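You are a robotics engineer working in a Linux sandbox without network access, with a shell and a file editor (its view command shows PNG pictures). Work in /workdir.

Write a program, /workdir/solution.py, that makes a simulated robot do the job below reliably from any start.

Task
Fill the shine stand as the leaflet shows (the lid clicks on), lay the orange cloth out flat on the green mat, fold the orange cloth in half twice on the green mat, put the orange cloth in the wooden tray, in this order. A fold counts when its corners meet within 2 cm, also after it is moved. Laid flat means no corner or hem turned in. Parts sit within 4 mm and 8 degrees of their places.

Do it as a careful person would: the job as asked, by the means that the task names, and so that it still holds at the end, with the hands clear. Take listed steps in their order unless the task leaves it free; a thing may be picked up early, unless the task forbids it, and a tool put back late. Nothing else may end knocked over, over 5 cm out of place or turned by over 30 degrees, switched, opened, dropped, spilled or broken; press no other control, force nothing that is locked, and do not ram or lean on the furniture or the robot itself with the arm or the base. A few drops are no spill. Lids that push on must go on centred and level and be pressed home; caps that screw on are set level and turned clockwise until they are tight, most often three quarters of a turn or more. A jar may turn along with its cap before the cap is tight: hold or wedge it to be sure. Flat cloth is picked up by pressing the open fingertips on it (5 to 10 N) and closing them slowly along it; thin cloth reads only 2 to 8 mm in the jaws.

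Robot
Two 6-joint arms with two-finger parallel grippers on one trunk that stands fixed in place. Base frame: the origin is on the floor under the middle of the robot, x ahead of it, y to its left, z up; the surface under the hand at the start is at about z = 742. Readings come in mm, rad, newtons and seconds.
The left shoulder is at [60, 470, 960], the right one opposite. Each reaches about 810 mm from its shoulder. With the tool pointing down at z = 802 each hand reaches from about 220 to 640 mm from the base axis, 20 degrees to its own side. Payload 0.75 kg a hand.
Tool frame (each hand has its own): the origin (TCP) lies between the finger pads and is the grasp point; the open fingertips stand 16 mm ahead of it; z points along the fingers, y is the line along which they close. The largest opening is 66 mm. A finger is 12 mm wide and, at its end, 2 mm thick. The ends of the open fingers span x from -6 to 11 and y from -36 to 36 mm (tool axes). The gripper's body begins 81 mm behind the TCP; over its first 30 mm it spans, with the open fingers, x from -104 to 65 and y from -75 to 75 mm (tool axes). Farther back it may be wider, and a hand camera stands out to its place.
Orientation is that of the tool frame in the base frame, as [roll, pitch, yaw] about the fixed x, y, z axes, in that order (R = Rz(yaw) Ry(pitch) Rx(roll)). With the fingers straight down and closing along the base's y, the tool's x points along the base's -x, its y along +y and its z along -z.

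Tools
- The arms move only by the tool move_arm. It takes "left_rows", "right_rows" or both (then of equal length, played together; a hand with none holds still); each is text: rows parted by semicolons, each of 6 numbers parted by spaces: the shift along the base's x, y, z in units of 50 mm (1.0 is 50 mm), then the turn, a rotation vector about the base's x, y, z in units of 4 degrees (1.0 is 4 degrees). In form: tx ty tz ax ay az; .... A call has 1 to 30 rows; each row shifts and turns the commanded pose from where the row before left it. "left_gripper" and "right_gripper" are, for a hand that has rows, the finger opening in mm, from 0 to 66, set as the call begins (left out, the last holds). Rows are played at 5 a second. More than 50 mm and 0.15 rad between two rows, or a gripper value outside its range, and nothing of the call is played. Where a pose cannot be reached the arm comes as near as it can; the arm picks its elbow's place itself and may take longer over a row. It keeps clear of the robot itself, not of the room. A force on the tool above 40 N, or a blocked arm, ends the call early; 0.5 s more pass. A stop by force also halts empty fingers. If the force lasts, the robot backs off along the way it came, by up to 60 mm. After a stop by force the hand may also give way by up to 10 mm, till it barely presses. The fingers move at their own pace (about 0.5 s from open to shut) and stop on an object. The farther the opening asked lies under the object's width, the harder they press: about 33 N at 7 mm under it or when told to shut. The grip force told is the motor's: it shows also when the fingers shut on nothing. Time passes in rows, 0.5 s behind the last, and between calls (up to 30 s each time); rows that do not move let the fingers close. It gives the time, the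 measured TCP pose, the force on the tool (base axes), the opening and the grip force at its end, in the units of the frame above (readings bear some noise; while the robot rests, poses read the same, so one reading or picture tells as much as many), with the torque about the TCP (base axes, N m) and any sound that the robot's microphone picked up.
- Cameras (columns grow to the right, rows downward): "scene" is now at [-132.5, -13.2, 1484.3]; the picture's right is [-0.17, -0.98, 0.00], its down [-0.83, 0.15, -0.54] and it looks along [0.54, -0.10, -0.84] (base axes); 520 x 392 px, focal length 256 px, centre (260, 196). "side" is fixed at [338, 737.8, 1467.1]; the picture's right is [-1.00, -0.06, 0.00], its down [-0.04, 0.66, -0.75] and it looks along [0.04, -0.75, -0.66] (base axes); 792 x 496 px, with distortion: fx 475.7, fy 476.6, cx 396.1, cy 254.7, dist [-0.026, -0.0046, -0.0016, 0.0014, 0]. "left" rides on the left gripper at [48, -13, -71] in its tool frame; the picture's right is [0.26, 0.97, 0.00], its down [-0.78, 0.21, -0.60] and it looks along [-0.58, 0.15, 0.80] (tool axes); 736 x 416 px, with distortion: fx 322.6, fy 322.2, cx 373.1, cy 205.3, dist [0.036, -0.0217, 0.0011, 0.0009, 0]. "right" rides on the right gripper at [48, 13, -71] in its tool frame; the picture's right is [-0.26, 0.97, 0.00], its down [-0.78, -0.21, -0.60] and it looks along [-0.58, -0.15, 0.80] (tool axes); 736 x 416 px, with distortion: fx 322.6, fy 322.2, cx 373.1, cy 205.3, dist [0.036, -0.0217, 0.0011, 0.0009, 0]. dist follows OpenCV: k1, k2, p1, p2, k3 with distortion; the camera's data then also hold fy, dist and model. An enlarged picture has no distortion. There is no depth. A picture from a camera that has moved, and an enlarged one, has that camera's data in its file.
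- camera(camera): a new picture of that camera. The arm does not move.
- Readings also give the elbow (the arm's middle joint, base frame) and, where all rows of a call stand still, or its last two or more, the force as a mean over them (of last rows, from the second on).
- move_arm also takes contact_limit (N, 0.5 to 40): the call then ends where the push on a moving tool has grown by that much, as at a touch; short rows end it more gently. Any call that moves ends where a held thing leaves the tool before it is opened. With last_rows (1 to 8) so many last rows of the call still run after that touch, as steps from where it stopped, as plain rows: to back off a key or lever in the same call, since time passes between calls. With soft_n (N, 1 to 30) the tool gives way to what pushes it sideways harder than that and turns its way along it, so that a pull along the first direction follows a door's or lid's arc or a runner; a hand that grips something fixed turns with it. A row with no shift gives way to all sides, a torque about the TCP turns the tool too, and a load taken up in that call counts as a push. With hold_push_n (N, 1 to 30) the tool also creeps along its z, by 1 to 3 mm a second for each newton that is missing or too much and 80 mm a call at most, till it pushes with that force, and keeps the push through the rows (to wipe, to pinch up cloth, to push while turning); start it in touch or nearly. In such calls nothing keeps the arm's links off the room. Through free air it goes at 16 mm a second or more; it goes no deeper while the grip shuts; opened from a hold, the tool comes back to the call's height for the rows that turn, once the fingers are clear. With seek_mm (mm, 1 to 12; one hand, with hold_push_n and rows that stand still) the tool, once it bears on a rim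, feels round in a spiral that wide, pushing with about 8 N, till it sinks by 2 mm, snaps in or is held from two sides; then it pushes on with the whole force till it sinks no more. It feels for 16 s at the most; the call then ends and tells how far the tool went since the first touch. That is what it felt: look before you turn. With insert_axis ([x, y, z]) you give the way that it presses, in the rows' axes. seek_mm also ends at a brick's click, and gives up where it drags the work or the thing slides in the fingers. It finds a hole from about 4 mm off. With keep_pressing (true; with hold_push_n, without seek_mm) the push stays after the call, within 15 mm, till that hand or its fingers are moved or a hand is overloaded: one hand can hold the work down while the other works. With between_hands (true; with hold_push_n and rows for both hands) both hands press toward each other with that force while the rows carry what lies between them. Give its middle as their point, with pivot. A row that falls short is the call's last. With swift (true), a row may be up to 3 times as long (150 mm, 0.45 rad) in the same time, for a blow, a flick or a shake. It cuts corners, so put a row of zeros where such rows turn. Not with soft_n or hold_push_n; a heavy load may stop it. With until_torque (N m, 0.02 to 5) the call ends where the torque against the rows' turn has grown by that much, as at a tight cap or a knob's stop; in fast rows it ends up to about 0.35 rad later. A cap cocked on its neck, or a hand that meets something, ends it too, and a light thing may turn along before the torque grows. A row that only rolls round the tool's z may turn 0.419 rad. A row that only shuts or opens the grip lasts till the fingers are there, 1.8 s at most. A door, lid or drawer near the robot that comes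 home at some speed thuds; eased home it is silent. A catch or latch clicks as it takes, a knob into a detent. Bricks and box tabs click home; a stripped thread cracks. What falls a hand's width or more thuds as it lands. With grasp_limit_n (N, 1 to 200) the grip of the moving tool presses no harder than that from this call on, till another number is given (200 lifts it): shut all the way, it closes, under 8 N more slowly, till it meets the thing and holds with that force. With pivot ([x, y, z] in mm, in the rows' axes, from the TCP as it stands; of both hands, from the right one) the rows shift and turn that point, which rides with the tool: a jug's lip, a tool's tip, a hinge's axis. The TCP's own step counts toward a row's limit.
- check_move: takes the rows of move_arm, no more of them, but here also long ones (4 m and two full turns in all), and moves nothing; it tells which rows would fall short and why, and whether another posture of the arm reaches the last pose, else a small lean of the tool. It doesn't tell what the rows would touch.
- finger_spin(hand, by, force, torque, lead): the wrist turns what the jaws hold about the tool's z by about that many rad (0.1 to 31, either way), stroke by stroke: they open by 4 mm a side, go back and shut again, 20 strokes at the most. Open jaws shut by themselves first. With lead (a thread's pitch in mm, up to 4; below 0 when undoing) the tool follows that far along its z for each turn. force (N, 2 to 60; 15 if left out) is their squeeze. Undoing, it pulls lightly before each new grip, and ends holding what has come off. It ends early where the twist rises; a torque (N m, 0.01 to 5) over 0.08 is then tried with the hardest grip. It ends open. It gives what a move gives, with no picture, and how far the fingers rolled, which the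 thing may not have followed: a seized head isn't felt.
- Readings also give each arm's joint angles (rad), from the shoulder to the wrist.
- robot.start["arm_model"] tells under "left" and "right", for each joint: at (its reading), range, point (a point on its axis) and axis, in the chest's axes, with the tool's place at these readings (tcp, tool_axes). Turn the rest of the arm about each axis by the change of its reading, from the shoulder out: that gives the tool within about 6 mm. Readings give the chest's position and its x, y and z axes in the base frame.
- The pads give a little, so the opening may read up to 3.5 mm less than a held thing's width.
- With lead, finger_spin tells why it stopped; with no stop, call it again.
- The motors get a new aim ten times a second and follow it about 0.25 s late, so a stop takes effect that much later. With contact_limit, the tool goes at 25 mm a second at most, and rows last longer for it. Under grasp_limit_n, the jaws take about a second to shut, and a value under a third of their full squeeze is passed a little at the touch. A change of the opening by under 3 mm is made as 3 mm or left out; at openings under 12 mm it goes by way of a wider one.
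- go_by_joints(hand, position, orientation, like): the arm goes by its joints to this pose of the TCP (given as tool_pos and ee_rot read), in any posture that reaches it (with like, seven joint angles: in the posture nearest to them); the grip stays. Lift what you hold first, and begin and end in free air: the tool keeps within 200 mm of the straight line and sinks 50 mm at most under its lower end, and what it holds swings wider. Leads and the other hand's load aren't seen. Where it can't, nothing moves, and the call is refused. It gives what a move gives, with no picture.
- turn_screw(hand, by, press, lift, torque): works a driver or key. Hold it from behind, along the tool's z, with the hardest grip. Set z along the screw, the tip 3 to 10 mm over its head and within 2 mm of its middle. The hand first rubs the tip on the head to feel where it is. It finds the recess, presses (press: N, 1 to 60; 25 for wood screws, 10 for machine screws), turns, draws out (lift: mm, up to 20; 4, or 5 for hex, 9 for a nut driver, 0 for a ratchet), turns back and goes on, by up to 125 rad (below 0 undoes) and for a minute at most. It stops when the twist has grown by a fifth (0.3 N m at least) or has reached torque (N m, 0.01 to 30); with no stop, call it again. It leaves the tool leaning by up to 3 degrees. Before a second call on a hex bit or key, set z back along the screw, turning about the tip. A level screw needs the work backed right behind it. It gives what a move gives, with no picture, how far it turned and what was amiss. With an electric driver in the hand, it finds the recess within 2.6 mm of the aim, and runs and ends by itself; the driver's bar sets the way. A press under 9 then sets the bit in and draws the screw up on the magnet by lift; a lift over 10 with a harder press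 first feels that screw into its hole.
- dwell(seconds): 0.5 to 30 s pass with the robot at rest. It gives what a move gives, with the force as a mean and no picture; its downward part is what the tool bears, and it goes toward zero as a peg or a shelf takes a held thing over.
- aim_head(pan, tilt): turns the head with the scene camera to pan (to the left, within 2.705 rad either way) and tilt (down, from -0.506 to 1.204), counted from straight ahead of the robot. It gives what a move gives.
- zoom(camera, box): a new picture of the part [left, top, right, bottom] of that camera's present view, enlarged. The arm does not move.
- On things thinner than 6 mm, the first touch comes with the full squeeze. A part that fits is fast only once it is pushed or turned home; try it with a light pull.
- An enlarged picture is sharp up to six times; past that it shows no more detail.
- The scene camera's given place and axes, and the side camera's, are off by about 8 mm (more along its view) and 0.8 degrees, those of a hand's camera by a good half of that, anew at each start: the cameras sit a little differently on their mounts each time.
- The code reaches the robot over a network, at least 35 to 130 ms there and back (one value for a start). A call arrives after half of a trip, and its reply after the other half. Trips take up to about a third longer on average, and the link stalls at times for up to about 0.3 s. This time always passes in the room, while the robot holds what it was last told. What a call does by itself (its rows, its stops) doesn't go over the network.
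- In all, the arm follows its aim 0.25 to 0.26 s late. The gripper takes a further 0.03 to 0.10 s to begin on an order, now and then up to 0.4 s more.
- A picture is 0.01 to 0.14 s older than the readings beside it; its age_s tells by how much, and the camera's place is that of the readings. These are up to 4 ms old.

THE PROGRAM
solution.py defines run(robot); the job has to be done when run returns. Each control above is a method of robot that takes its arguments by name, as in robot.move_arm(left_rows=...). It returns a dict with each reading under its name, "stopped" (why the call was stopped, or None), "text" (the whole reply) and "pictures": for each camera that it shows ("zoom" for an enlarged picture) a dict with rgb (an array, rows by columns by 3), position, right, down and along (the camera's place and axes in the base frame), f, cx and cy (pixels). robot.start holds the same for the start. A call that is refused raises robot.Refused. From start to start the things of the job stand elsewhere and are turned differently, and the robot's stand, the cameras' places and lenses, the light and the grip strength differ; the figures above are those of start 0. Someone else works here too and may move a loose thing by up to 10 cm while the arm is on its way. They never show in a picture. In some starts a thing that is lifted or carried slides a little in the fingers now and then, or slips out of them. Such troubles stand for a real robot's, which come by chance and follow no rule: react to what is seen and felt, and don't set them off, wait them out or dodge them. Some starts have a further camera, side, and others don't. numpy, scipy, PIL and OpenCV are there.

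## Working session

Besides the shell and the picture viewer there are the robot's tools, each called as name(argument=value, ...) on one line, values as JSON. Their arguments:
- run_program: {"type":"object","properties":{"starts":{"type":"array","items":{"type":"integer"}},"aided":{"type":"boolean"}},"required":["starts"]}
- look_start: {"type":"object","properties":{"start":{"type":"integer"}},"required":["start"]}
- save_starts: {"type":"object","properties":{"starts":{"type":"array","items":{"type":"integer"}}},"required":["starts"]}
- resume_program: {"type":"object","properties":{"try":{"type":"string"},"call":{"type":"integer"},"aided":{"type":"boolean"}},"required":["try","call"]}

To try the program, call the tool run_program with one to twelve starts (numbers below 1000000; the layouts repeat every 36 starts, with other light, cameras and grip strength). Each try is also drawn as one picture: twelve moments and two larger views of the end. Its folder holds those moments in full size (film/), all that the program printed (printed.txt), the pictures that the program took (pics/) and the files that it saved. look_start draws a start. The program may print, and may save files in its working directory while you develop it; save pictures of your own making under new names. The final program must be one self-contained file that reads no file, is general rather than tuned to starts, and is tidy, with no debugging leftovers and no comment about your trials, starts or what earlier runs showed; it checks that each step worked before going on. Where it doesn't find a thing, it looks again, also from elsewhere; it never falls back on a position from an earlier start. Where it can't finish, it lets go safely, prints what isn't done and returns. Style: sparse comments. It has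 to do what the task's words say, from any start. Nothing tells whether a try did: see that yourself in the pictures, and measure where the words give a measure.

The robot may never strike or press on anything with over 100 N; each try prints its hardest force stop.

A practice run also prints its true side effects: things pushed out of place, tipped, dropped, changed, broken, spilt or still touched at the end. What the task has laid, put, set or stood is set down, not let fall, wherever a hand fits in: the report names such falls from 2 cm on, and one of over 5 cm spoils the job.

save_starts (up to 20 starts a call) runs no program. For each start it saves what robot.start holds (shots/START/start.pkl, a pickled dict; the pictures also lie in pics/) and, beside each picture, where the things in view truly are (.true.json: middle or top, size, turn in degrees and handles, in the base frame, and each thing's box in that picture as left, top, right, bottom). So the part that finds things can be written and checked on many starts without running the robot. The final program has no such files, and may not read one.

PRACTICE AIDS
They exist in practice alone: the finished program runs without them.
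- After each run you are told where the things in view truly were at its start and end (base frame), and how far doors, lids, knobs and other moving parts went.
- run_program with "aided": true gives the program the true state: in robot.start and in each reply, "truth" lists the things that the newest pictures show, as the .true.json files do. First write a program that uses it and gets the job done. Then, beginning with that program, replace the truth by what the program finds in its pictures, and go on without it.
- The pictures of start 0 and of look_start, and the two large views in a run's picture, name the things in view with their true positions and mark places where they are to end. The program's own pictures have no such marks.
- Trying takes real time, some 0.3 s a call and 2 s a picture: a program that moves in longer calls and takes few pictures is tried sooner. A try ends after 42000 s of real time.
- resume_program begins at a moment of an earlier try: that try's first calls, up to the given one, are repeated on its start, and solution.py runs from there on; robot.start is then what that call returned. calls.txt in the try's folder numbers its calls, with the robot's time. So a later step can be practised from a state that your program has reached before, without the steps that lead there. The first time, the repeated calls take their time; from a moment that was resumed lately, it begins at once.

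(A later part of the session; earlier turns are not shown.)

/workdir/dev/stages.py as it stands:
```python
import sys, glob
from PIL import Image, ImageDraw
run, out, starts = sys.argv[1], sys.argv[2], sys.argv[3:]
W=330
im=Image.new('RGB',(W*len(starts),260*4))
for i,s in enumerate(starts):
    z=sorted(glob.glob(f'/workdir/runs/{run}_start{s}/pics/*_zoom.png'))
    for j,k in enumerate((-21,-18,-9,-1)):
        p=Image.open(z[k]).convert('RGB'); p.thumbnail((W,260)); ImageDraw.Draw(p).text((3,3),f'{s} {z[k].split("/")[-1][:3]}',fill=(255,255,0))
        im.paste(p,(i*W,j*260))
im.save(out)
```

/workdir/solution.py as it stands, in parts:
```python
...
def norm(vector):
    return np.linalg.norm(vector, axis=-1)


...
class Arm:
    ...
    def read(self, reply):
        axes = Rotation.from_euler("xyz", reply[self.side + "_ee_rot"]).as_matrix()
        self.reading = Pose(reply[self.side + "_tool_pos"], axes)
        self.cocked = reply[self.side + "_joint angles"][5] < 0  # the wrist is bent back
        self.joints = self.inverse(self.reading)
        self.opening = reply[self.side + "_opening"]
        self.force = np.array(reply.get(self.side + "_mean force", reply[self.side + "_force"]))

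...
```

run_program(starts=[828,829,830,831,832,833,834,835,836,840,853,860])

```text
start 828: the program ran to its end; ended at 459 s after 305 calls; force stops 0; side effects: none; picture: runs/106_start828/film.png
truly, at the start (base frame, mm): small wax tin middle [300.0, 303.0, 754.0], turned -103.0 degrees; white lotion bottle middle [324.0, 372.0, 775.0], turned -62.0 degrees; red shine brush middle [318.0, 179.0, 755.0], turned 57.0 degrees; dauber middle [405.0, 330.0, 797.0], turned -90.0 degrees; blue tin lid middle [480.0, 353.0, 745.0], turned -23.0 degrees; orange cloth middle [514.0, -100.0, 753.0], its own corners [[633.0, -42.0, 745.0], [636.0, -200.0, 743.0], [414.0, -211.0, 743.0], [396.0, 55.0, 743.0]], 52% lying open; green mat top [495.0, -100.0, 742.0], turned -90.0 degrees; wooden tray top [465.0, -450.0, 745.0], turned -90.0 degrees; steel shank middle [355.0, 450.0, 762.0], turned 0.0 degrees; cork filler middle [460.0, 450.0, 762.0], turned 0.0 degrees; pale heel lift middle [355.0, 541.0, 763.0], turned -90.0 degrees
truly, at the end (base frame, mm): small wax tin middle [495.0, 276.0, 762.0], turned -41.0 degrees; white lotion bottle middle [495.0, 181.0, 783.0], turned -76.0 degrees; red shine brush middle [555.0, 251.0, 763.0], turned 90.0 degrees; dauber middle [555.0, 159.0, 801.0], turned -106.0 degrees; blue tin lid middle [495.0, 276.0, 774.0], turned -97.0 degrees; orange cloth middle [460.0, -444.0, 750.0], its own corners [[547.0, -369.0, 752.0], [540.0, -366.0, 746.0], [542.0, -365.0, 747.0], [534.0, -374.0, 750.0]], 26% lying open; green mat top [495.0, -100.0, 742.0], turned -90.0 degrees; wooden tray top [465.0, -450.0, 745.0], turned -90.0 degrees; steel shank middle [355.0, 450.0, 762.0], turned 0.0 degrees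; pale heel lift middle [355.0, 541.0, 763.0], turned -90.0 degrees; cork filler middle [460.0, 450.0, 762.0], turned 0.0 degrees; dark heel lift middle [355.0, 636.0, 763.0], turned -90.0 degrees; dark heel lift middle [460.0, 541.0, 763.0], turned -90.0 degrees; wooden tray middle [465.0, -450.0, 753.0], turned -90.0 degrees; pale heel lift middle [460.0, 636.0, 763.0], turned -90.0 degrees; steel toe plate middle [566.0, 538.0, 761.0], turned -90.0 degrees
The job is done.

start 829: the program ran to its end; ended at 454 s after 293 calls; force stops 0; side effects: none; picture: runs/106_start829/film.png
truly, at the start (base frame, mm): small wax tin middle [241.0, 160.0, 754.0], turned 138.0 degrees; white lotion bottle middle [260.0, 334.0, 775.0], turned 57.0 degrees; red shine brush middle [347.0, 161.0, 756.0], turned 128.0 degrees; dauber middle [355.0, 330.0, 797.0], turned -90.0 degrees; blue tin lid middle [252.0, 263.0, 745.0], turned 96.0 degrees; orange cloth middle [457.0, -59.0, 753.0], its own corners [[545.0, 43.0, 744.0], [607.0, -102.0, 743.0], [417.0, -199.0, 743.0], [280.0, 29.0, 743.0]], 52% lying open; green mat top [445.0, -100.0, 742.0], turned -90.0 degrees; wooden tray top [415.0, -450.0, 745.0], turned -90.0 degrees; steel shank middle [305.0, 450.0, 762.0], turned 0.0 degrees; cork filler middle [410.0, 450.0, 762.0], turned 0.0 degrees; pale heel lift middle [305.0, 541.0, 763.0], turned -90.0 degrees; dark heel lift middle [410.0, 541.0, 763.0], turned -90.0 degrees
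truly, at the end (base frame, mm): small wax tin middle [445.0, 275.0, 762.0], turned 109.0 degrees; white lotion bottle middle [446.0, 180.0, 783.0], turned 29.0 degrees; red shine brush middle [506.0, 249.0, 763.0], turned 90.0 degrees; dauber middle [505.0, 159.0, 801.0], turned -90.0 degrees; blue tin lid middle [445.0, 275.0, 774.0], turned 111.0 degrees; orange cloth middle [409.0, -443.0, 750.0], its own corners [[500.0, -372.0, 751.0], [498.0, -377.0, 746.0], [500.0, -378.0, 747.0], [490.0, -380.0, 749.0]], 25% lying open; green mat top [445.0, -100.0, 742.0], turned -90.0 degrees; wooden tray top [415.0, -450.0, 745.0], turned -90.0 degrees; steel shank middle [305.0, 450.0, 762.0], turned 0.0 degrees; pale heel lift middle [305.0, 541.0, 763.0], turned -90.0 degrees; cork filler middle [410.0, 450.0, 762.0], turned 0.0 degrees; dark heel lift middle [410.0, 541.0, 763.0], turned -90.0 degrees; wooden tray middle [415.0, -450.0, 753.0], turned -90.0 degrees; dark heel lift middle [305.0, 636.0, 763.0], turned -90.0 degrees; pale heel lift middle [410.0, 636.0, 763.0], turned -90.0 degrees; steel toe plate middle [516.0, 538.0, 761.0], turned -90.0 degrees
The job is done.

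start 830: the program ran to its end; ended at 458 s after 300 calls; force stops 0; side effects: none; picture: runs/106_start830/film.png
truly, at the start (base frame, mm): small wax tin middle [346.0, 220.0, 754.0], turned -91.0 degrees; white lotion bottle middle [277.0, 337.0, 775.0], turned 16.0 degrees; red shine brush middle [412.0, 205.0, 755.0], turned -93.0 degrees; dauber middle [405.0, 330.0, 797.0], turned -90.0 degrees; blue tin lid middle [487.0, 374.0, 745.0], turned 3.0 degrees; orange cloth middle [465.0, -57.0, 753.0], its own corners [[538.0, 55.0, 744.0], [622.0, -76.0, 743.0], [438.0, -206.0, 743.0], [276.0, 5.0, 743.0]], 52% lying open; green mat top [495.0, -100.0, 742.0], turned -90.0 degrees; wooden tray top [465.0, -450.0, 745.0], turned -90.0 degrees; cork filler middle [460.0, 450.0, 762.0], turned 0.0 degrees; steel shank middle [355.0, 450.0, 762.0], turned 0.0 degrees; pale heel lift middle [355.0, 541.0, 763.0], turned -90.0 degrees; dark heel lift middle [460.0, 541.0, 763.0], turned -90.0 degrees; steel toe plate middle [566.0, 538.0, 761.0], turned -90.0 degrees; wooden tray middle [465.0, -450.0, 753.0], turned -90.0 degrees; dark heel lift middle [355.0, 636.0, 763.0], turned -90.0 degrees; pale heel lift middle [460.0, 636.0, 763.0], turned -90.0 degrees
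truly, at the end (base frame, mm): small wax tin middle [495.0, 275.0, 762.0], turned -75.0 degrees; white lotion bottle middle [495.0, 181.0, 783.0], turned 16.0 degrees; red shine brush middle [555.0, 250.0, 763.0], turned -90.0 degrees; dauber middle [556.0, 159.0, 801.0], turned -105.0 degrees; blue tin lid middle [495.0, 275.0, 774.0], turned 65.0 degrees; orange cloth middle [463.0, -449.0, 750.0], its own corners [[550.0, -372.0, 750.0], [546.0, -376.0, 746.0], [548.0, -378.0, 747.0], [536.0, -376.0, 750.0]], 26% lying open; green mat top [495.0, -100.0, 742.0], turned -90.0 degrees; wooden tray top [465.0, -450.0, 745.0], turned -90.0 degrees; steel shank middle [355.0, 450.0, 762.0], turned 0.0 degrees; pale heel lift middle [355.0, 541.0, 763.0], turned -90.0 degrees; cork filler middle [460.0, 450.0, 762.0], turned 0.0 degrees; dark heel lift middle [355.0, 636.0, 763.0], turned -90.0 degrees; dark heel lift middle [460.0, 541.0, 763.0], turned -90.0 degrees; wooden tray middle [465.0, -450.0, 753.0], turned -90.0 degrees; pale heel lift middle [460.0, 636.0, 763.0], turned -90.0 degrees; steel toe plate middle [566.0, 538.0, 761.0], turned -90.0 degrees
The job is done.

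start 831: the program ran to its end; ended at 449 s after 292 calls; force stops 0; side effects: none; picture: runs/106_start831/film.png
truly, at the start (base frame, mm): small wax tin middle [305.0, 183.0, 754.0], turned 148.0 degrees; white lotion bottle middle [502.0, 366.0, 775.0], turned 154.0 degrees; red shine brush middle [406.0, 233.0, 755.0], turned -81.0 degrees; dauber middle [405.0, 330.0, 797.0], turned -90.0 degrees; blue tin lid middle [332.0, 305.0, 745.0], turned -2.0 degrees; orange cloth middle [461.0, -102.0, 753.0], its own corners [[550.0, -2.0, 744.0], [613.0, -147.0, 743.0], [410.0, -242.0, 743.0], [287.0, -8.0, 743.0]], 52% lying open; green mat top [495.0, -100.0, 742.0], turned -90.0 degrees; wooden tray top [465.0, -450.0, 745.0], turned -90.0 degrees; cork filler middle [460.0, 450.0, 762.0], turned 0.0 degrees; steel shank middle [355.0, 450.0, 762.0], turned 0.0 degrees; dark heel lift middle [460.0, 541.0, 763.0], turned -90.0 degrees; pale heel lift middle [355.0, 541.0, 763.0], turned -90.0 degrees; steel toe plate middle [566.0, 538.0, 761.0], turned -90.0 degrees; pale heel lift middle [460.0, 636.0, 763.0], turned -90.0 degrees; dark heel lift middle [355.0, 636.0, 763.0], turned -90.0 degrees; ribbed top piece middle [565.0, 636.0, 763.0], turned -90.0 degrees
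truly, at the end (base frame, mm): small wax tin middle [495.0, 275.0, 762.0], turned 177.0 degrees; white lotion bottle middle [495.0, 180.0, 783.0], turned 139.0 degrees; red shine brush middle [555.0, 250.0, 763.0], turned -90.0 degrees; dauber middle [556.0, 159.0, 801.0], turned -106.0 degrees; blue tin lid middle [495.0, 275.0, 774.0], turned -2.0 degrees; orange cloth middle [463.0, -447.0, 750.0], its own corners [[556.0, -374.0, 751.0], [549.0, -381.0, 746.0], [553.0, -382.0, 747.0], [543.0, -380.0, 749.0]], 26% lying open; green mat top [495.0, -100.0, 742.0], turned -90.0 degrees; wooden tray top [465.0, -450.0, 745.0], turned -90.0 degrees; steel shank middle [355.0, 450.0, 762.0], turned 0.0 degrees; pale heel lift middle [355.0, 541.0, 763.0], turned -90.0 degrees; dark heel lift middle [355.0, 636.0, 763.0], turned -90.0 degrees; cork filler middle [460.0, 450.0, 762.0], turned 0.0 degrees; dark heel lift middle [460.0, 541.0, 763.0], turned -90.0 degrees; wooden tray middle [465.0, -450.0, 753.0], turned -90.0 degrees; pale heel lift middle [460.0, 636.0, 763.0], turned -90.0 degrees; steel toe plate middle [566.0, 538.0, 761.0], turned -90.0 degrees
The job is done.

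start 832: the program ran to its end; ended at 460 s after 307 calls; force stops 0; side effects: none; picture: runs/106_start832/film.png
truly, at the start (base frame, mm): small wax tin middle [480.0, 358.0, 754.0], turned 55.0 degrees; white lotion bottle middle [297.0, 305.0, 775.0], turned -129.0 degrees; red shine brush middle [370.0, 193.0, 755.0], turned 87.0 degrees; dauber middle [405.0, 330.0, 797.0], turned -90.0 degrees; blue tin lid middle [298.0, 380.0, 745.0], turned 7.0 degrees; orange cloth middle [519.0, -73.0, 753.0], its own corners [[587.0, 41.0, 745.0], [676.0, -89.0, 743.0], [500.0, -219.0, 743.0], [331.0, -14.0, 743.0]], 52% lying open; green mat top [495.0, -100.0, 742.0], turned -90.0 degrees; wooden tray top [465.0, -450.0, 745.0], turned -90.0 degrees; steel shank middle [355.0, 450.0, 762.0], turned 0.0 degrees; cork filler middle [460.0, 450.0, 762.0], turned 0.0 degrees; pale heel lift middle [355.0, 541.0, 763.0], turned -90.0 degrees; dark heel lift middle [460.0, 541.0, 763.0], turned -90.0 degrees
truly, at the end (base frame, mm): small wax tin middle [495.0, 276.0, 762.0], turned -53.0 degrees; white lotion bottle middle [495.0, 179.0, 783.0], turned -129.0 degrees; red shine brush middle [555.0, 251.0, 763.0], turned 90.0 degrees; dauber middle [554.0, 160.0, 801.0], turned -111.0 degrees; blue tin lid middle [495.0, 276.0, 774.0], turned 52.0 degrees; orange cloth middle [461.0, -447.0, 750.0], its own corners [[553.0, -377.0, 750.0], [547.0, -378.0, 746.0], [548.0, -380.0, 747.0], [544.0, -385.0, 749.0]], 26% lying open; green mat top [495.0, -100.0, 742.0], turned -90.0 degrees; wooden tray top [465.0, -450.0, 745.0], turned -90.0 degrees; steel shank middle [355.0, 450.0, 762.0], turned 0.0 degrees; pale heel lift middle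 [355.0, 541.0, 763.0], turned -90.0 degrees; dark heel lift middle [355.0, 636.0, 763.0], turned -90.0 degrees; cork filler middle [460.0, 450.0, 762.0], turned 0.0 degrees; dark heel lift middle [460.0, 541.0, 763.0], turned -90.0 degrees; wooden tray middle [465.0, -450.0, 753.0], turned -90.0 degrees; pale heel lift middle [460.0, 636.0, 763.0], turned -90.0 degrees; steel toe plate middle [566.0, 538.0, 761.0], turned -90.0 degrees
The job is done.

start 833: the program ran to its end; ended at 521 s after 338 calls; force stops 0; side effects: none; picture: runs/106_start833/film.png
truly, at the start (base frame, mm): small wax tin middle [346.0, 110.0, 754.0], turned 154.0 degrees; white lotion bottle middle [350.0, 237.0, 775.0], turned -147.0 degrees; red shine brush middle [446.0, 107.0, 756.0], turned 115.0 degrees; dauber middle [455.0, 280.0, 797.0], turned -90.0 degrees; blue tin lid middle [590.0, 302.0, 745.0], turned -35.0 degrees; orange cloth middle [527.0, -128.0, 753.0], its own corners [[588.0, -11.0, 744.0], [685.0, -136.0, 743.0], [512.0, -275.0, 743.0], [336.0, -83.0, 743.0]], 51% lying open; green mat top [545.0, -150.0, 742.0], turned -90.0 degrees; wooden tray top [515.0, -500.0, 745.0], turned -90.0 degrees; steel shank middle [405.0, 400.0, 762.0], turned 0.0 degrees; cork filler middle [510.0, 400.0, 762.0], turned 0.0 degrees; pale heel lift middle [405.0, 491.0, 763.0], turned -90.0 degrees
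truly, at the end (base frame, mm): small wax tin middle [545.0, 225.0, 762.0], turned 155.0 degrees; white lotion bottle middle [545.0, 131.0, 783.0], turned -132.0 degrees; red shine brush middle [606.0, 200.0, 763.0], turned 90.0 degrees; dauber middle [606.0, 109.0, 801.0], turned -94.0 degrees; blue tin lid middle [545.0, 225.0, 774.0], turned 10.0 degrees; orange cloth middle [513.0, -493.0, 750.0], its own corners [[604.0, -423.0, 752.0], [597.0, -424.0, 746.0], [603.0, -426.0, 746.0], [592.0, -426.0, 751.0]], 25% lying open; green mat top [545.0, -150.0, 742.0], turned -90.0 degrees; wooden tray top [515.0, -500.0, 745.0], turned -90.0 degrees; pale heel lift middle [405.0, 491.0, 763.0], turned -90.0 degrees; steel shank middle [405.0, 400.0, 762.0], turned 0.0 degrees; dark heel lift middle [405.0, 586.0, 763.0], turned -90.0 degrees; dark heel lift middle [510.0, 491.0, 763.0], turned -90.0 degrees; cork filler middle [510.0, 400.0, 762.0], turned 0.0 degrees; wooden tray middle [515.0, -500.0, 753.0], turned -90.0 degrees; pale heel lift middle [510.0, 586.0, 763.0], turned -90.0 degrees; steel toe plate middle [616.0, 488.0, 761.0], turned -90.0 degrees
The job is done.

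start 834: the program ran to its end; ended at 486 s after 304 calls; force stops 0; side effects: none; picture: runs/106_start834/film.png
truly, at the start (base frame, mm): small wax tin middle [318.0, 138.0, 756.0], turned -92.0 degrees; white lotion bottle middle [314.0, 367.0, 775.0], turned -25.0 degrees; red shine brush middle [323.0, 255.0, 755.0], turned 140.0 degrees; dauber middle [405.0, 330.0, 797.0], turned -90.0 degrees; blue tin lid middle [543.0, 363.0, 745.0], turned -177.0 degrees; orange cloth middle [486.0, -140.0, 753.0], its own corners [[595.0, -63.0, 744.0], [622.0, -219.0, 743.0], [403.0, -266.0, 743.0], [335.0, -11.0, 743.0]], 52% lying open; green mat top [495.0, -100.0, 742.0], turned -90.0 degrees; wooden tray top [465.0, -450.0, 745.0], turned -90.0 degrees; steel shank middle [355.0, 450.0, 762.0], turned 0.0 degrees; cork filler middle [460.0, 450.0, 762.0], turned 0.0 degrees; pale heel lift middle [355.0, 541.0, 763.0], turned -90.0 degrees; dark heel lift middle [460.0, 541.0, 763.0], turned -90.0 degrees
truly, at the end (base frame, mm): small wax tin middle [495.0, 275.0, 762.0], turned -77.0 degrees; white lotion bottle middle [496.0, 180.0, 783.0], turned -39.0 degrees; red shine brush middle [556.0, 250.0, 763.0], turned 90.0 degrees; dauber middle [556.0, 159.0, 801.0], turned -105.0 degrees; blue tin lid middle [495.0, 275.0, 774.0], turned -135.0 degrees; orange cloth middle [462.0, -446.0, 750.0], its own corners [[551.0, -371.0, 751.0], [546.0, -374.0, 746.0], [546.0, -376.0, 748.0], [541.0, -379.0, 749.0]], 26% lying open; green mat top [495.0, -100.0, 742.0], turned -90.0 degrees; wooden tray top [465.0, -450.0, 745.0], turned -90.0 degrees; steel shank middle [355.0, 450.0, 762.0], turned 0.0 degrees; pale heel lift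 middle [355.0, 541.0, 763.0], turned -90.0 degrees; cork filler middle [460.0, 450.0, 762.0], turned 0.0 degrees; dark heel lift middle [355.0, 636.0, 763.0], turned -90.0 degrees; dark heel lift middle [460.0, 541.0, 763.0], turned -90.0 degrees; wooden tray middle [465.0, -450.0, 753.0], turned -90.0 degrees; pale heel lift middle [460.0, 636.0, 763.0], turned -90.0 degrees; steel toe plate middle [566.0, 538.0, 761.0], turned -90.0 degrees
The job is done.

start 835: the program ran to its end; ended at 498 s after 304 calls; force stops 0; side effects: none; picture: runs/106_start835/film.png
truly, at the start (base frame, mm): small wax tin middle [250.0, 124.0, 754.0], turned -81.0 degrees; white lotion bottle middle [274.0, 306.0, 775.0], turned 52.0 degrees; red shine brush middle [348.0, 124.0, 755.0], turned 99.0 degrees; dauber middle [355.0, 280.0, 797.0], turned -90.0 degrees; blue tin lid middle [246.0, 223.0, 745.0], turned 100.0 degrees; orange cloth middle [448.0, -110.0, 753.0], its own corners [[516.0, 4.0, 744.0], [603.0, -128.0, 743.0], [424.0, -259.0, 743.0], [261.0, -54.0, 743.0]], 51% lying open; green mat top [445.0, -150.0, 742.0], turned -90.0 degrees; wooden tray top [415.0, -500.0, 745.0], turned -90.0 degrees; steel shank middle [305.0, 400.0, 762.0], turned 0.0 degrees; cork filler middle [410.0, 400.0, 762.0], turned 0.0 degrees; pale heel lift middle [305.0, 491.0, 763.0], turned -90.0 degrees; dark heel lift middle [410.0, 491.0, 763.0], turned -90.0 degrees
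truly, at the end (base frame, mm): small wax tin middle [446.0, 226.0, 762.0], turned -110.0 degrees; white lotion bottle middle [445.0, 131.0, 783.0], turned 53.0 degrees; red shine brush middle [505.0, 201.0, 763.0], turned 90.0 degrees; dauber middle [506.0, 109.0, 801.0], turned -106.0 degrees; blue tin lid middle [446.0, 226.0, 774.0], turned 84.0 degrees; orange cloth middle [415.0, -496.0, 750.0], its own corners [[509.0, -428.0, 753.0], [501.0, -427.0, 746.0], [503.0, -429.0, 747.0], [500.0, -433.0, 751.0]], 26% lying open; green mat top [445.0, -150.0, 742.0], turned -90.0 degrees; wooden tray top [415.0, -500.0, 745.0], turned -90.0 degrees; pale heel lift middle [305.0, 491.0, 763.0], turned -90.0 degrees; steel shank middle [305.0, 400.0, 762.0], turned 0.0 degrees; dark heel lift middle [305.0, 586.0, 763.0], turned -90.0 degrees; dark heel lift middle [410.0, 491.0, 763.0], turned -90.0 degrees; wooden tray middle [415.0, -500.0, 753.0], turned -90.0 degrees; cork filler middle [410.0, 400.0, 762.0], turned 0.0 degrees; pale heel lift middle [410.0, 586.0, 763.0], turned -90.0 degrees; steel toe plate middle [516.0, 488.0, 761.0], turned -90.0 degrees
The job is done.

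start 836: the program ran to its end; ended at 482 s after 299 calls; force stops 0; side effects: none; picture: runs/106_start836/film.png
truly, at the start (base frame, mm): small wax tin middle [295.0, 96.0, 754.0], turned 152.0 degrees; white lotion bottle middle [288.0, 283.0, 775.0], turned -95.0 degrees; red shine brush middle [386.0, 135.0, 755.0], turned 112.0 degrees; dauber middle [405.0, 230.0, 797.0], turned -90.0 degrees; blue tin lid middle [295.0, 211.0, 745.0], turned -87.0 degrees; orange cloth middle [543.0, -166.0, 753.0], its own corners [[643.0, -80.0, 744.0], [688.0, -232.0, 743.0], [471.0, -297.0, 743.0], [381.0, -54.0, 743.0]], 52% lying open; green mat top [495.0, -200.0, 742.0], turned -90.0 degrees; wooden tray top [465.0, -550.0, 745.0], turned -90.0 degrees; steel shank middle [355.0, 350.0, 762.0], turned 0.0 degrees; cork filler middle [460.0, 350.0, 762.0], turned 0.0 degrees; pale heel lift middle [355.0, 441.0, 763.0], turned -90.0 degrees; dark heel lift middle [460.0, 441.0, 763.0], turned -90.0 degrees
truly, at the end (base frame, mm): small wax tin middle [495.0, 176.0, 762.0], turned -177.0 degrees; white lotion bottle middle [496.0, 80.0, 783.0], turned -80.0 degrees; red shine brush middle [555.0, 151.0, 763.0], turned 90.0 degrees; dauber middle [556.0, 59.0, 801.0], turned -106.0 degrees; blue tin lid middle [495.0, 176.0, 774.0], turned -176.0 degrees; orange cloth middle [461.0, -544.0, 750.0], its own corners [[554.0, -472.0, 751.0], [545.0, -476.0, 746.0], [548.0, -477.0, 747.0], [542.0, -477.0, 750.0]], 26% lying open; green mat top [495.0, -200.0, 742.0], turned -90.0 degrees; wooden tray top [465.0, -550.0, 745.0], turned -90.0 degrees; pale heel lift middle [355.0, 441.0, 763.0], turned -90.0 degrees; dark heel lift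 middle [355.0, 536.0, 763.0], turned -90.0 degrees; steel shank middle [355.0, 350.0, 762.0], turned 0.0 degrees; dark heel lift middle [460.0, 441.0, 763.0], turned -90.0 degrees; pale heel lift middle [460.0, 536.0, 763.0], turned -90.0 degrees; wooden tray middle [465.0, -550.0, 753.0], turned -90.0 degrees; cork filler middle [460.0, 350.0, 762.0], turned 0.0 degrees; steel toe plate middle [566.0, 438.0, 761.0], turned -90.0 degrees
The job is done.

start 840: the program ran to its end; ended at 498 s after 310 calls; force stops 0; side effects: none; picture: runs/106_start840/film.png
truly, at the start (base frame, mm): small wax tin middle [349.0, 92.0, 754.0], turned -71.0 degrees; white lotion bottle middle [372.0, 274.0, 775.0], turned 178.0 degrees; red shine brush middle [445.0, 120.0, 755.0], turned -109.0 degrees; dauber middle [455.0, 230.0, 797.0], turned -90.0 degrees; blue tin lid middle [451.0, 293.0, 745.0], turned 69.0 degrees; orange cloth middle [505.0, -187.0, 753.0], its own corners [[593.0, -87.0, 744.0], [657.0, -232.0, 743.0], [455.0, -328.0, 743.0], [330.0, -96.0, 743.0]], 52% lying open; green mat top [545.0, -200.0, 742.0], turned -90.0 degrees; wooden tray top [515.0, -550.0, 745.0], turned -90.0 degrees; steel shank middle [405.0, 350.0, 762.0], turned 0.0 degrees; cork filler middle [510.0, 350.0, 762.0], turned 0.0 degrees; pale heel lift middle [405.0, 441.0, 763.0], turned -90.0 degrees; dark heel lift middle [510.0, 441.0, 763.0], turned -90.0 degrees
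truly, at the end (base frame, mm): small wax tin middle [545.0, 176.0, 762.0], turned -130.0 degrees; white lotion bottle middle [545.0, 81.0, 783.0], turned -167.0 degrees; red shine brush middle [606.0, 149.0, 763.0], turned 90.0 degrees; dauber middle [606.0, 59.0, 801.0], turned -74.0 degrees; blue tin lid middle [545.0, 176.0, 774.0], turned 143.0 degrees; orange cloth middle [510.0, -539.0, 750.0], its own corners [[600.0, -464.0, 752.0], [592.0, -468.0, 746.0], [596.0, -469.0, 747.0], [586.0, -468.0, 750.0]], 26% lying open; green mat top [545.0, -200.0, 742.0], turned -90.0 degrees; wooden tray top [515.0, -550.0, 745.0], turned -90.0 degrees; pale heel lift middle [405.0, 441.0, 763.0], turned -90.0 degrees; dark heel lift middle [405.0, 536.0, 763.0], turned -90.0 degrees; steel shank middle [405.0, 350.0, 762.0], turned 0.0 degrees; dark heel lift middle [510.0, 441.0, 763.0], turned -90.0 degrees; pale heel lift middle [510.0, 536.0, 763.0], turned -90.0 degrees; wooden tray middle [515.0, -550.0, 753.0], turned -90.0 degrees; cork filler middle [510.0, 350.0, 762.0], turned 0.0 degrees; steel toe plate middle [616.0, 438.0, 761.0], turned -90.0 degrees
The job is done.

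start 853: the program ran to its end; ended at 490 s after 309 calls; force stops 0; side effects: none; picture: runs/106_start853/film.png
truly, at the start (base frame, mm): small wax tin middle [346.0, 109.0, 754.0], turned 102.0 degrees; white lotion bottle middle [346.0, 324.0, 775.0], turned -108.0 degrees; red shine brush middle [435.0, 107.0, 756.0], turned -115.0 degrees; dauber middle [455.0, 280.0, 797.0], turned -90.0 degrees; blue tin lid middle [374.0, 229.0, 745.0], turned 83.0 degrees; orange cloth middle [559.0, -182.0, 752.0], its own corners [[654.0, -90.0, 743.0], [704.0, -241.0, 743.0], [505.0, -317.0, 743.0], [396.0, -73.0, 743.0]], 53% lying open; green mat top [545.0, -150.0, 742.0], turned -90.0 degrees; wooden tray top [515.0, -500.0, 745.0], turned -90.0 degrees; steel shank middle [405.0, 400.0, 762.0], turned 0.0 degrees; cork filler middle [510.0, 400.0, 762.0], turned 0.0 degrees; pale heel lift middle [405.0, 491.0, 763.0], turned -90.0 degrees; dark heel lift middle [510.0, 491.0, 763.0], turned -90.0 degrees
truly, at the end (base frame, mm): small wax tin middle [546.0, 225.0, 762.0], turned 117.0 degrees; white lotion bottle middle [545.0, 131.0, 783.0], turned -133.0 degrees; red shine brush middle [605.0, 200.0, 763.0], turned -90.0 degrees; dauber middle [607.0, 109.0, 801.0], turned -89.0 degrees; blue tin lid middle [546.0, 225.0, 774.0], turned 68.0 degrees; orange cloth middle [511.0, -492.0, 750.0], its own corners [[598.0, -417.0, 752.0], [594.0, -420.0, 746.0], [594.0, -421.0, 748.0], [588.0, -421.0, 749.0]], 25% lying open; green mat top [545.0, -150.0, 742.0], turned -90.0 degrees; wooden tray top [515.0, -500.0, 745.0], turned -90.0 degrees; pale heel lift middle [405.0, 491.0, 763.0], turned -90.0 degrees; steel shank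 middle [405.0, 400.0, 762.0], turned 0.0 degrees; dark heel lift middle [405.0, 586.0, 763.0], turned -90.0 degrees; dark heel lift middle [510.0, 491.0, 763.0], turned -90.0 degrees; cork filler middle [510.0, 400.0, 762.0], turned 0.0 degrees; pale heel lift middle [510.0, 586.0, 763.0], turned -90.0 degrees; wooden tray middle [515.0, -500.0, 753.0], turned -90.0 degrees; steel toe plate middle [616.0, 488.0, 761.0], turned -90.0 degrees
The job is done.

start 860: the program ran to its end; ended at 490 s after 308 calls; force stops 0; side effects: none; picture: runs/106_start860/film.png
truly, at the start (base frame, mm): small wax tin middle [475.0, 125.0, 754.0], turned 47.0 degrees; white lotion bottle middle [363.0, 171.0, 775.0], turned 76.0 degrees; red shine brush middle [460.0, 213.0, 755.0], turned 163.0 degrees; dauber middle [505.0, 280.0, 797.0], turned -90.0 degrees; blue tin lid middle [611.0, 325.0, 745.0], turned -119.0 degrees; orange cloth middle [557.0, -133.0, 753.0], its own corners [[646.0, -34.0, 744.0], [709.0, -179.0, 743.0], [503.0, -273.0, 743.0], [382.0, -41.0, 743.0]], 52% lying open; green mat top [595.0, -150.0, 742.0], turned -90.0 degrees; wooden tray top [565.0, -500.0, 745.0], turned -90.0 degrees; dark heel lift middle [455.0, 586.0, 763.0], turned -90.0 degrees; pale heel lift middle [455.0, 491.0, 763.0], turned -90.0 degrees; pale heel lift middle [560.0, 586.0, 763.0], turned -90.0 degrees; dark heel lift middle [560.0, 491.0, 763.0], turned -90.0 degrees; steel shank middle [455.0, 400.0, 762.0], turned 0.0 degrees
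truly, at the end (base frame, mm): small wax tin middle [595.0, 226.0, 762.0], turned 107.0 degrees; white lotion bottle middle [596.0, 130.0, 783.0], turned 91.0 degrees; red shine brush middle [657.0, 201.0, 763.0], turned 89.0 degrees; dauber middle [656.0, 110.0, 801.0], turned -1.0 degrees; blue tin lid middle [595.0, 226.0, 774.0], turned -90.0 degrees; orange cloth middle [560.0, -500.0, 751.0], its own corners [[652.0, -429.0, 754.0], [636.0, -431.0, 746.0], [646.0, -432.0, 746.0], [641.0, -436.0, 751.0]], 25% lying open; green mat top [595.0, -150.0, 742.0], turned -90.0 degrees; wooden tray top [565.0, -500.0, 745.0], turned -90.0 degrees; pale heel lift middle [455.0, 491.0, 763.0], turned -90.0 degrees; steel shank middle [455.0, 400.0, 762.0], turned 0.0 degrees; dark heel lift middle [455.0, 586.0, 763.0], turned -90.0 degrees; dark heel lift middle [560.0, 491.0, 763.0], turned -90.0 degrees; cork filler middle [560.0, 400.0, 762.0], turned 0.0 degrees; wooden tray middle [565.0, -500.0, 753.0], turned -90.0 degrees; pale heel lift middle [560.0, 586.0, 763.0], turned -90.0 degrees
The job is done.
```

```bash
cd /workdir; cmp solution.py dev/solution_106.py && echo same; cat > tmp/j.py <<'E'
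import numpy as np
def judge(s,mat,tin,bottle,brush,dauber,lid,c):
    m=np.array([*mat,0.]); goals=[(0.5,375,762),(0.5,280,783),(60.5,350,763),(61,259,801),(0.5,375,774)]
    e=[np.linalg.norm(np.array(p)-m-g) for p,g in zip((tin,bottle,brush,dauber,lid),goals)]
    c=np.array(c,float); d=np.linalg.norm(c[:,None]-c[None],axis=-1).max()
    print(s,'parts %.1f'%max(e),'corners %.1f'%d,'OK' if max(e)<4 and d<=20 else 'FAIL')
E
PYTHONPATH=tmp python3 - <<'E'
from j import judge as J
J(828,(495,-100),(495,276,762),(495,181,783),(555,251,763),(555,159,801),(495,276,774),[[547,-369,752],[540,-366,746],[542,-365,747],[534,-374,750]])
J(829,(445,-100),(445,275,762),(446,180,783),(506,249,763),(505,159,801),(445,275,774),[[500,-372,751],[498,-377,746],[500,-378,747],[490,-380,749]])
J(830,(495,-100),(495,275,762),(495,181,783),(555,250,763),(556,159,801),(495,275,774),[[550,-372,750],[546,-376,746],[548,-378,747],[536,-376,750]])
J(831,(495,-100),(495,275,762),(495,180,783),(555,250,763),(556,159,801),(495,275,774),[[556,-374,751],[549,-381,746],[553,-382,747],[543,-380,749]])
J(832,(495,-100),(495,276,762),(495,179,783),(555,251,763),(554,160,801),(495,276,774),[[553,-377,750],[547,-378,746],[548,-380,747],[544,-385,749]])
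J(833,(545,-150),(545,225,762),(545,131,783),(606,200,763),(606,109,801),(545,225,774),[[604,-423,752],[597,-424,746],[603,-426,746],[592,-426,751]])
J(834,(495,-100),(495,275,762),(496,180,783),(556,250,763),(556,159,801),(495,275,774),[[551,-371,751],[546,-374,746],[546,-376,748],[541,-379,749]])
J(835,(445,-150),(446,226,762),(445,131,783),(505,201,763),(506,109,801),(446,226,774),[[509,-428,753],[501,-427,746],[503,-429,747],[500,-433,751]])
J(836,(495,-200),(495,176,762),(496,80,783),(555,151,763),(556,59,801),(495,176,774),[[554,-472,751],[545,-476,746],[548,-477,747],[542,-477,750]])
J(840,(545,-200),(545,176,762),(545,81,783),(606,149,763),(606,59,801),(545,176,774),[[600,-464,752],[592,-468,746],[596,-469,747],[586,-468,750]])
J(853,(545,-150),(546,225,762),(545,131,783),(605,200,763),(607,109,801),(546,225,774),[[598,-417,752],[594,-420,746],[594,-421,748],[588,-421,749]])
J(860,(595,-150),(595,226,762),(596,130,783),(657,201,763),(656,110,801),(595,226,774),[[652,-429,754],[636,-431,746],[646,-432,746],[641,-436,751]])
E
cat runs/106_*/printed.txt | sort | uniq -c; python3 dev/stages.py 106 tmp/s1.png 828 829 830 831 832 833 834 835 836 840 853 860
```

```text
same
828 parts 1.1 corners 14.1 OK
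829 parts 1.1 corners 13.0 OK
830 parts 1.1 corners 14.6 OK
831 parts 0.5 corners 14.5 OK
832 parts 2.2 corners 12.1 OK
833 parts 1.1 corners 12.4 OK
834 parts 0.5 corners 13.0 OK
835 parts 1.1 corners 10.7 OK
836 parts 1.1 corners 13.0 OK
840 parts 1.1 corners 14.7 OK
853 parts 1.1 corners 11.2 OK
860 parts 1.8 corners 18.0 OK
     12 The job is done.
```

View /workdir/tmp/s1.png

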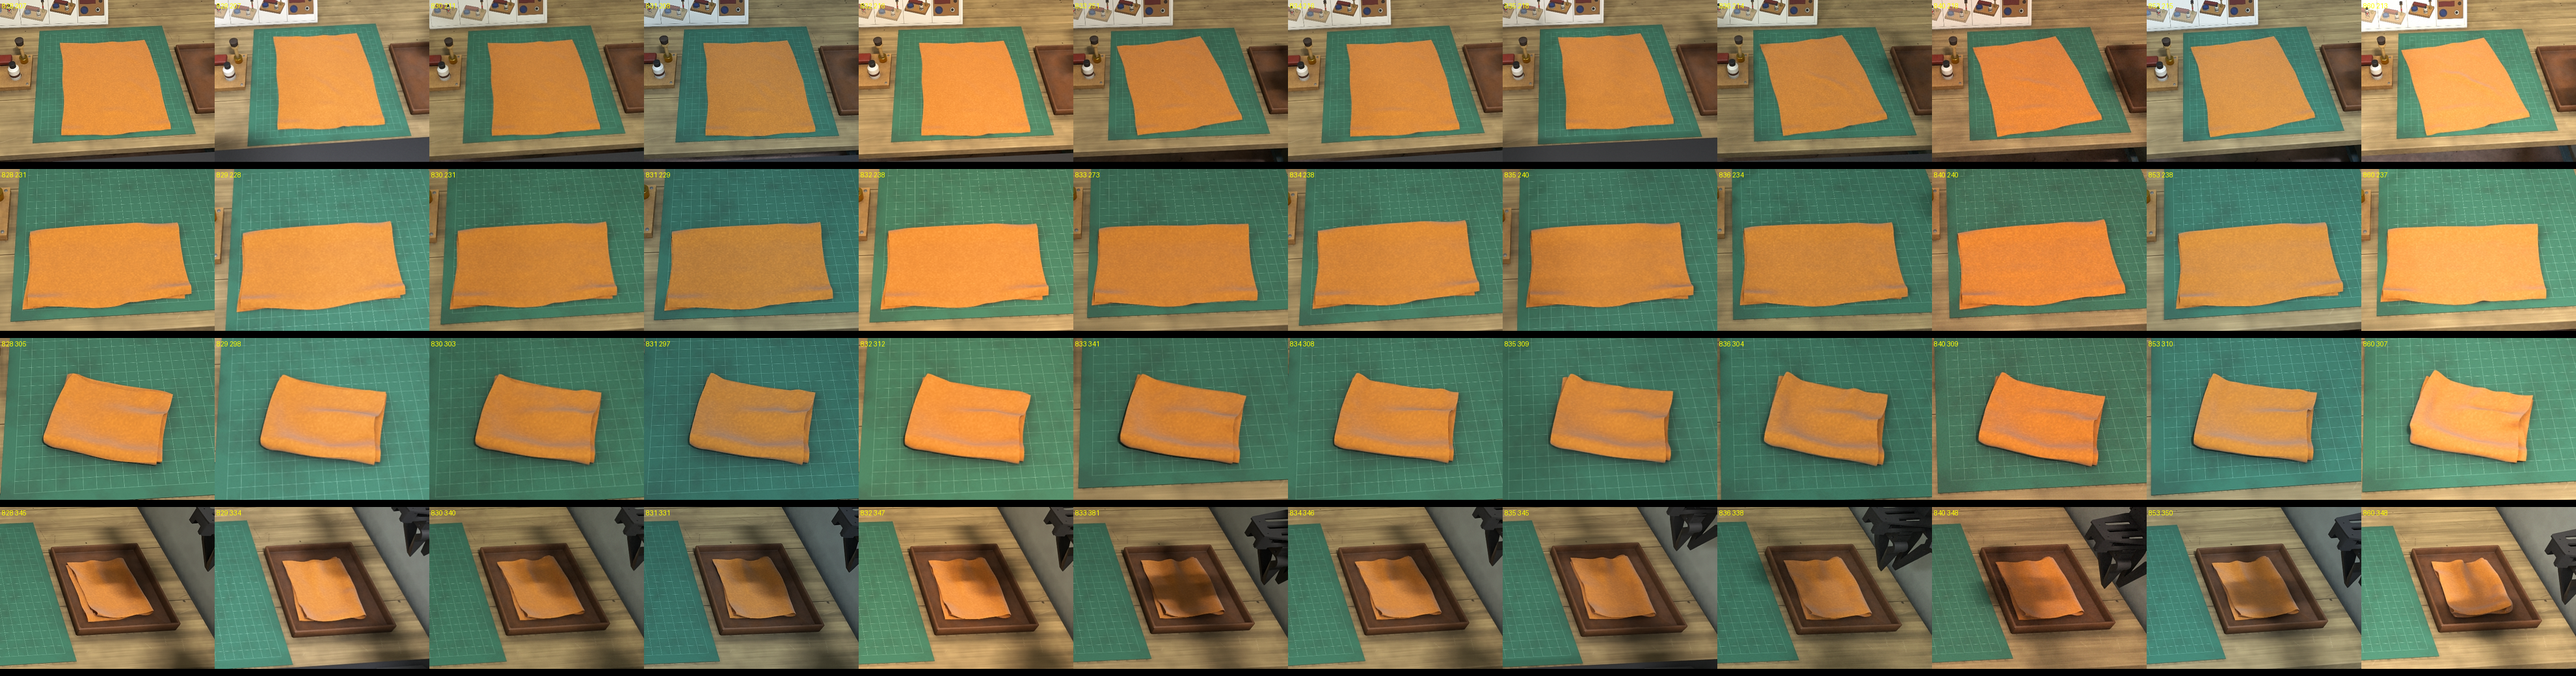

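```bash
cd /workdir; sed -n 1,22p solution.py; grep -n "#" solution.py | grep -v "# -----" | cut -c1-150; tail -32 solution.py; awk 'length>120' solution.py | wc -l; python3 - <<'E'
import ast,re
s=open('solution.py').read(); t=ast.parse(s)
names=[n.name for n in ast.walk(t) if isinstance(n,(ast.FunctionDef,ast.ClassDef))]
names+=[x.id for n in t.body if isinstance(n,ast.Assign) for g in n.targets for x in ast.walk(g) if isinstance(x,ast.Name)]
print('unused',[n for n in set(names) if len(re.findall(r'\b'+n+r'\b',s))<2 and not n.startswith('__')])
print('truth' in s, 'pickle' in s, 'imwrite' in s)
E
```

```text
"""Fills the shine stand, lays the cloth flat, folds it twice and puts it in the tray."""
import copy
from contextlib import suppress

import cv2
import numpy as np
from scipy import ndimage
from scipy.optimize import least_squares
from scipy.spatial.transform import Rotation

# ---------------------------------------------------------------- geometry (mm, rad)

UP = np.array([0.0, 0.0, 1.0])
TOOL_DOWN = np.diag([-1.0, 1.0, -1.0])
POSE_SCALE = np.array([1, 1, 1, 0.003, 0.003, 0.003])
MAT_Z = 742.0
TABLE_Z = MAT_Z - 2


def rot(vector):
    return cv2.Rodrigues(np.asarray(vector, float))[0]

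257:STIFFNESS = np.array([300e3, 300e3, 220e3, 100e3, 100e3, 30e3])  # N mm / rad
259:# Calibration: joint zeros, camera shift and turn on its mount, shift of the shoulder.
271:        # How far each joint's command has to lead it while it turns backward, and forward.
283:        self.cocked = reply[self.side + "_joint angles"][5] < 0  # the wrist is bent back
537:# Outline of the fully open finger on the tool's +y side: tip, inner edge, outer edge.
727:    # Place from the mat's middle, turn and lean in degrees.
818:# Weights on the logarithms of red, green and blue that tell a piece from what is round it.
1079:            # It has room to lean in its holder.
1193:            # It has been moved, or it lies askew: that shows if it is found in the same place again.
1217:            # It has slid down and hangs by its narrow top.
1222:        # The dauber's wooden shaft hangs before wood and brass.
1555:    # The gripper's rim mirrors the cloth in a thin streak.
1575:BITE, INSET = 36.0, 16.0  # how much cloth a pinch takes up, and how far from a corner it is made
1576:HALF_FOLDED = np.array([148, 88, 0])  # half the sides of the cloth when it is folded once
1577:HOLDING, TWO_LAYERS = 0.8, 2.05  # least jaw readings with cloth between the fingers
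1578:SCOOP = 42.0  # the least slope at which the hand clears the mat
1579:SKEW = 20.0  # degrees by which the left hand points past a fold, to keep its body off the stand
1580:END_INSET = 32.0  # how far from the cloth's end the left hand takes the first fold
1613:        self.loose = 0.0  # how much more than usual of the cloth hangs past the fingers
1683:        # Where the cloth lies for its second fold: within reach of both hands.
1686:        self.round, self.leeway = 0, 0.0  # the leeway is for small flaws that outlast turning the cloth over
1687:        self.overhang = 0.0  # of the first fold's upper right corner, which hides the lower one
1720:        # Moving to and fro, the finger slides under the fold instead of pushing it along.
1781:        # The farther the mat is from the left shoulder, the more the cloth is turned and shifted toward that.
1819:        # The hanging hem is brushed along the mat, so that it cannot tuck under.
1857:        # Far from its shoulder, the left wrist would straighten out.
1952:            # The left wrist cannot roll as far as the right one.
1958:        # The right wrist can roll right over only once it is bent forward again.
1973:        # The lower half is drawn along a little.
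2012:                # Turned over twice, the cloth has had each hem hanging free, and lies on the same face again.
        raise Trouble("the cloth does not lie in the tray")


# ---------------------------------------------------------------- the job

def get_ready(rig):
    """Finds the mat and calibrates the cameras and the hands on it."""
    for arm in rig.arms:
        rig.jump(arm, arm.home)
    mat = find_mat(rig)
    calibrate_hands(rig, mat)
    rig.park()
    return recentre(rig, mat)


def run(robot):
    rig = Rig(robot)
    to_do = ["fill the shine stand", "lay the cloth flat and fold it twice", "put the cloth in the tray"]
    try:
        mat = get_ready(rig)
        filling = Filling(rig, mat)
        filling.fill()
        to_do.pop(0)
        rig.obstacles = filling.solids()[1:]
        folding = Folding(rig, mat)
        folding.fold()
        to_do.pop(0)
        folding.put_away()
        print("The job is done.")
    except (Trouble, robot.Refused) as trouble:
        print("Stopped: %s. Not done: %s." % (trouble, "; ".join(to_do)))
        let_go(rig)
0
unused []
False False False
```

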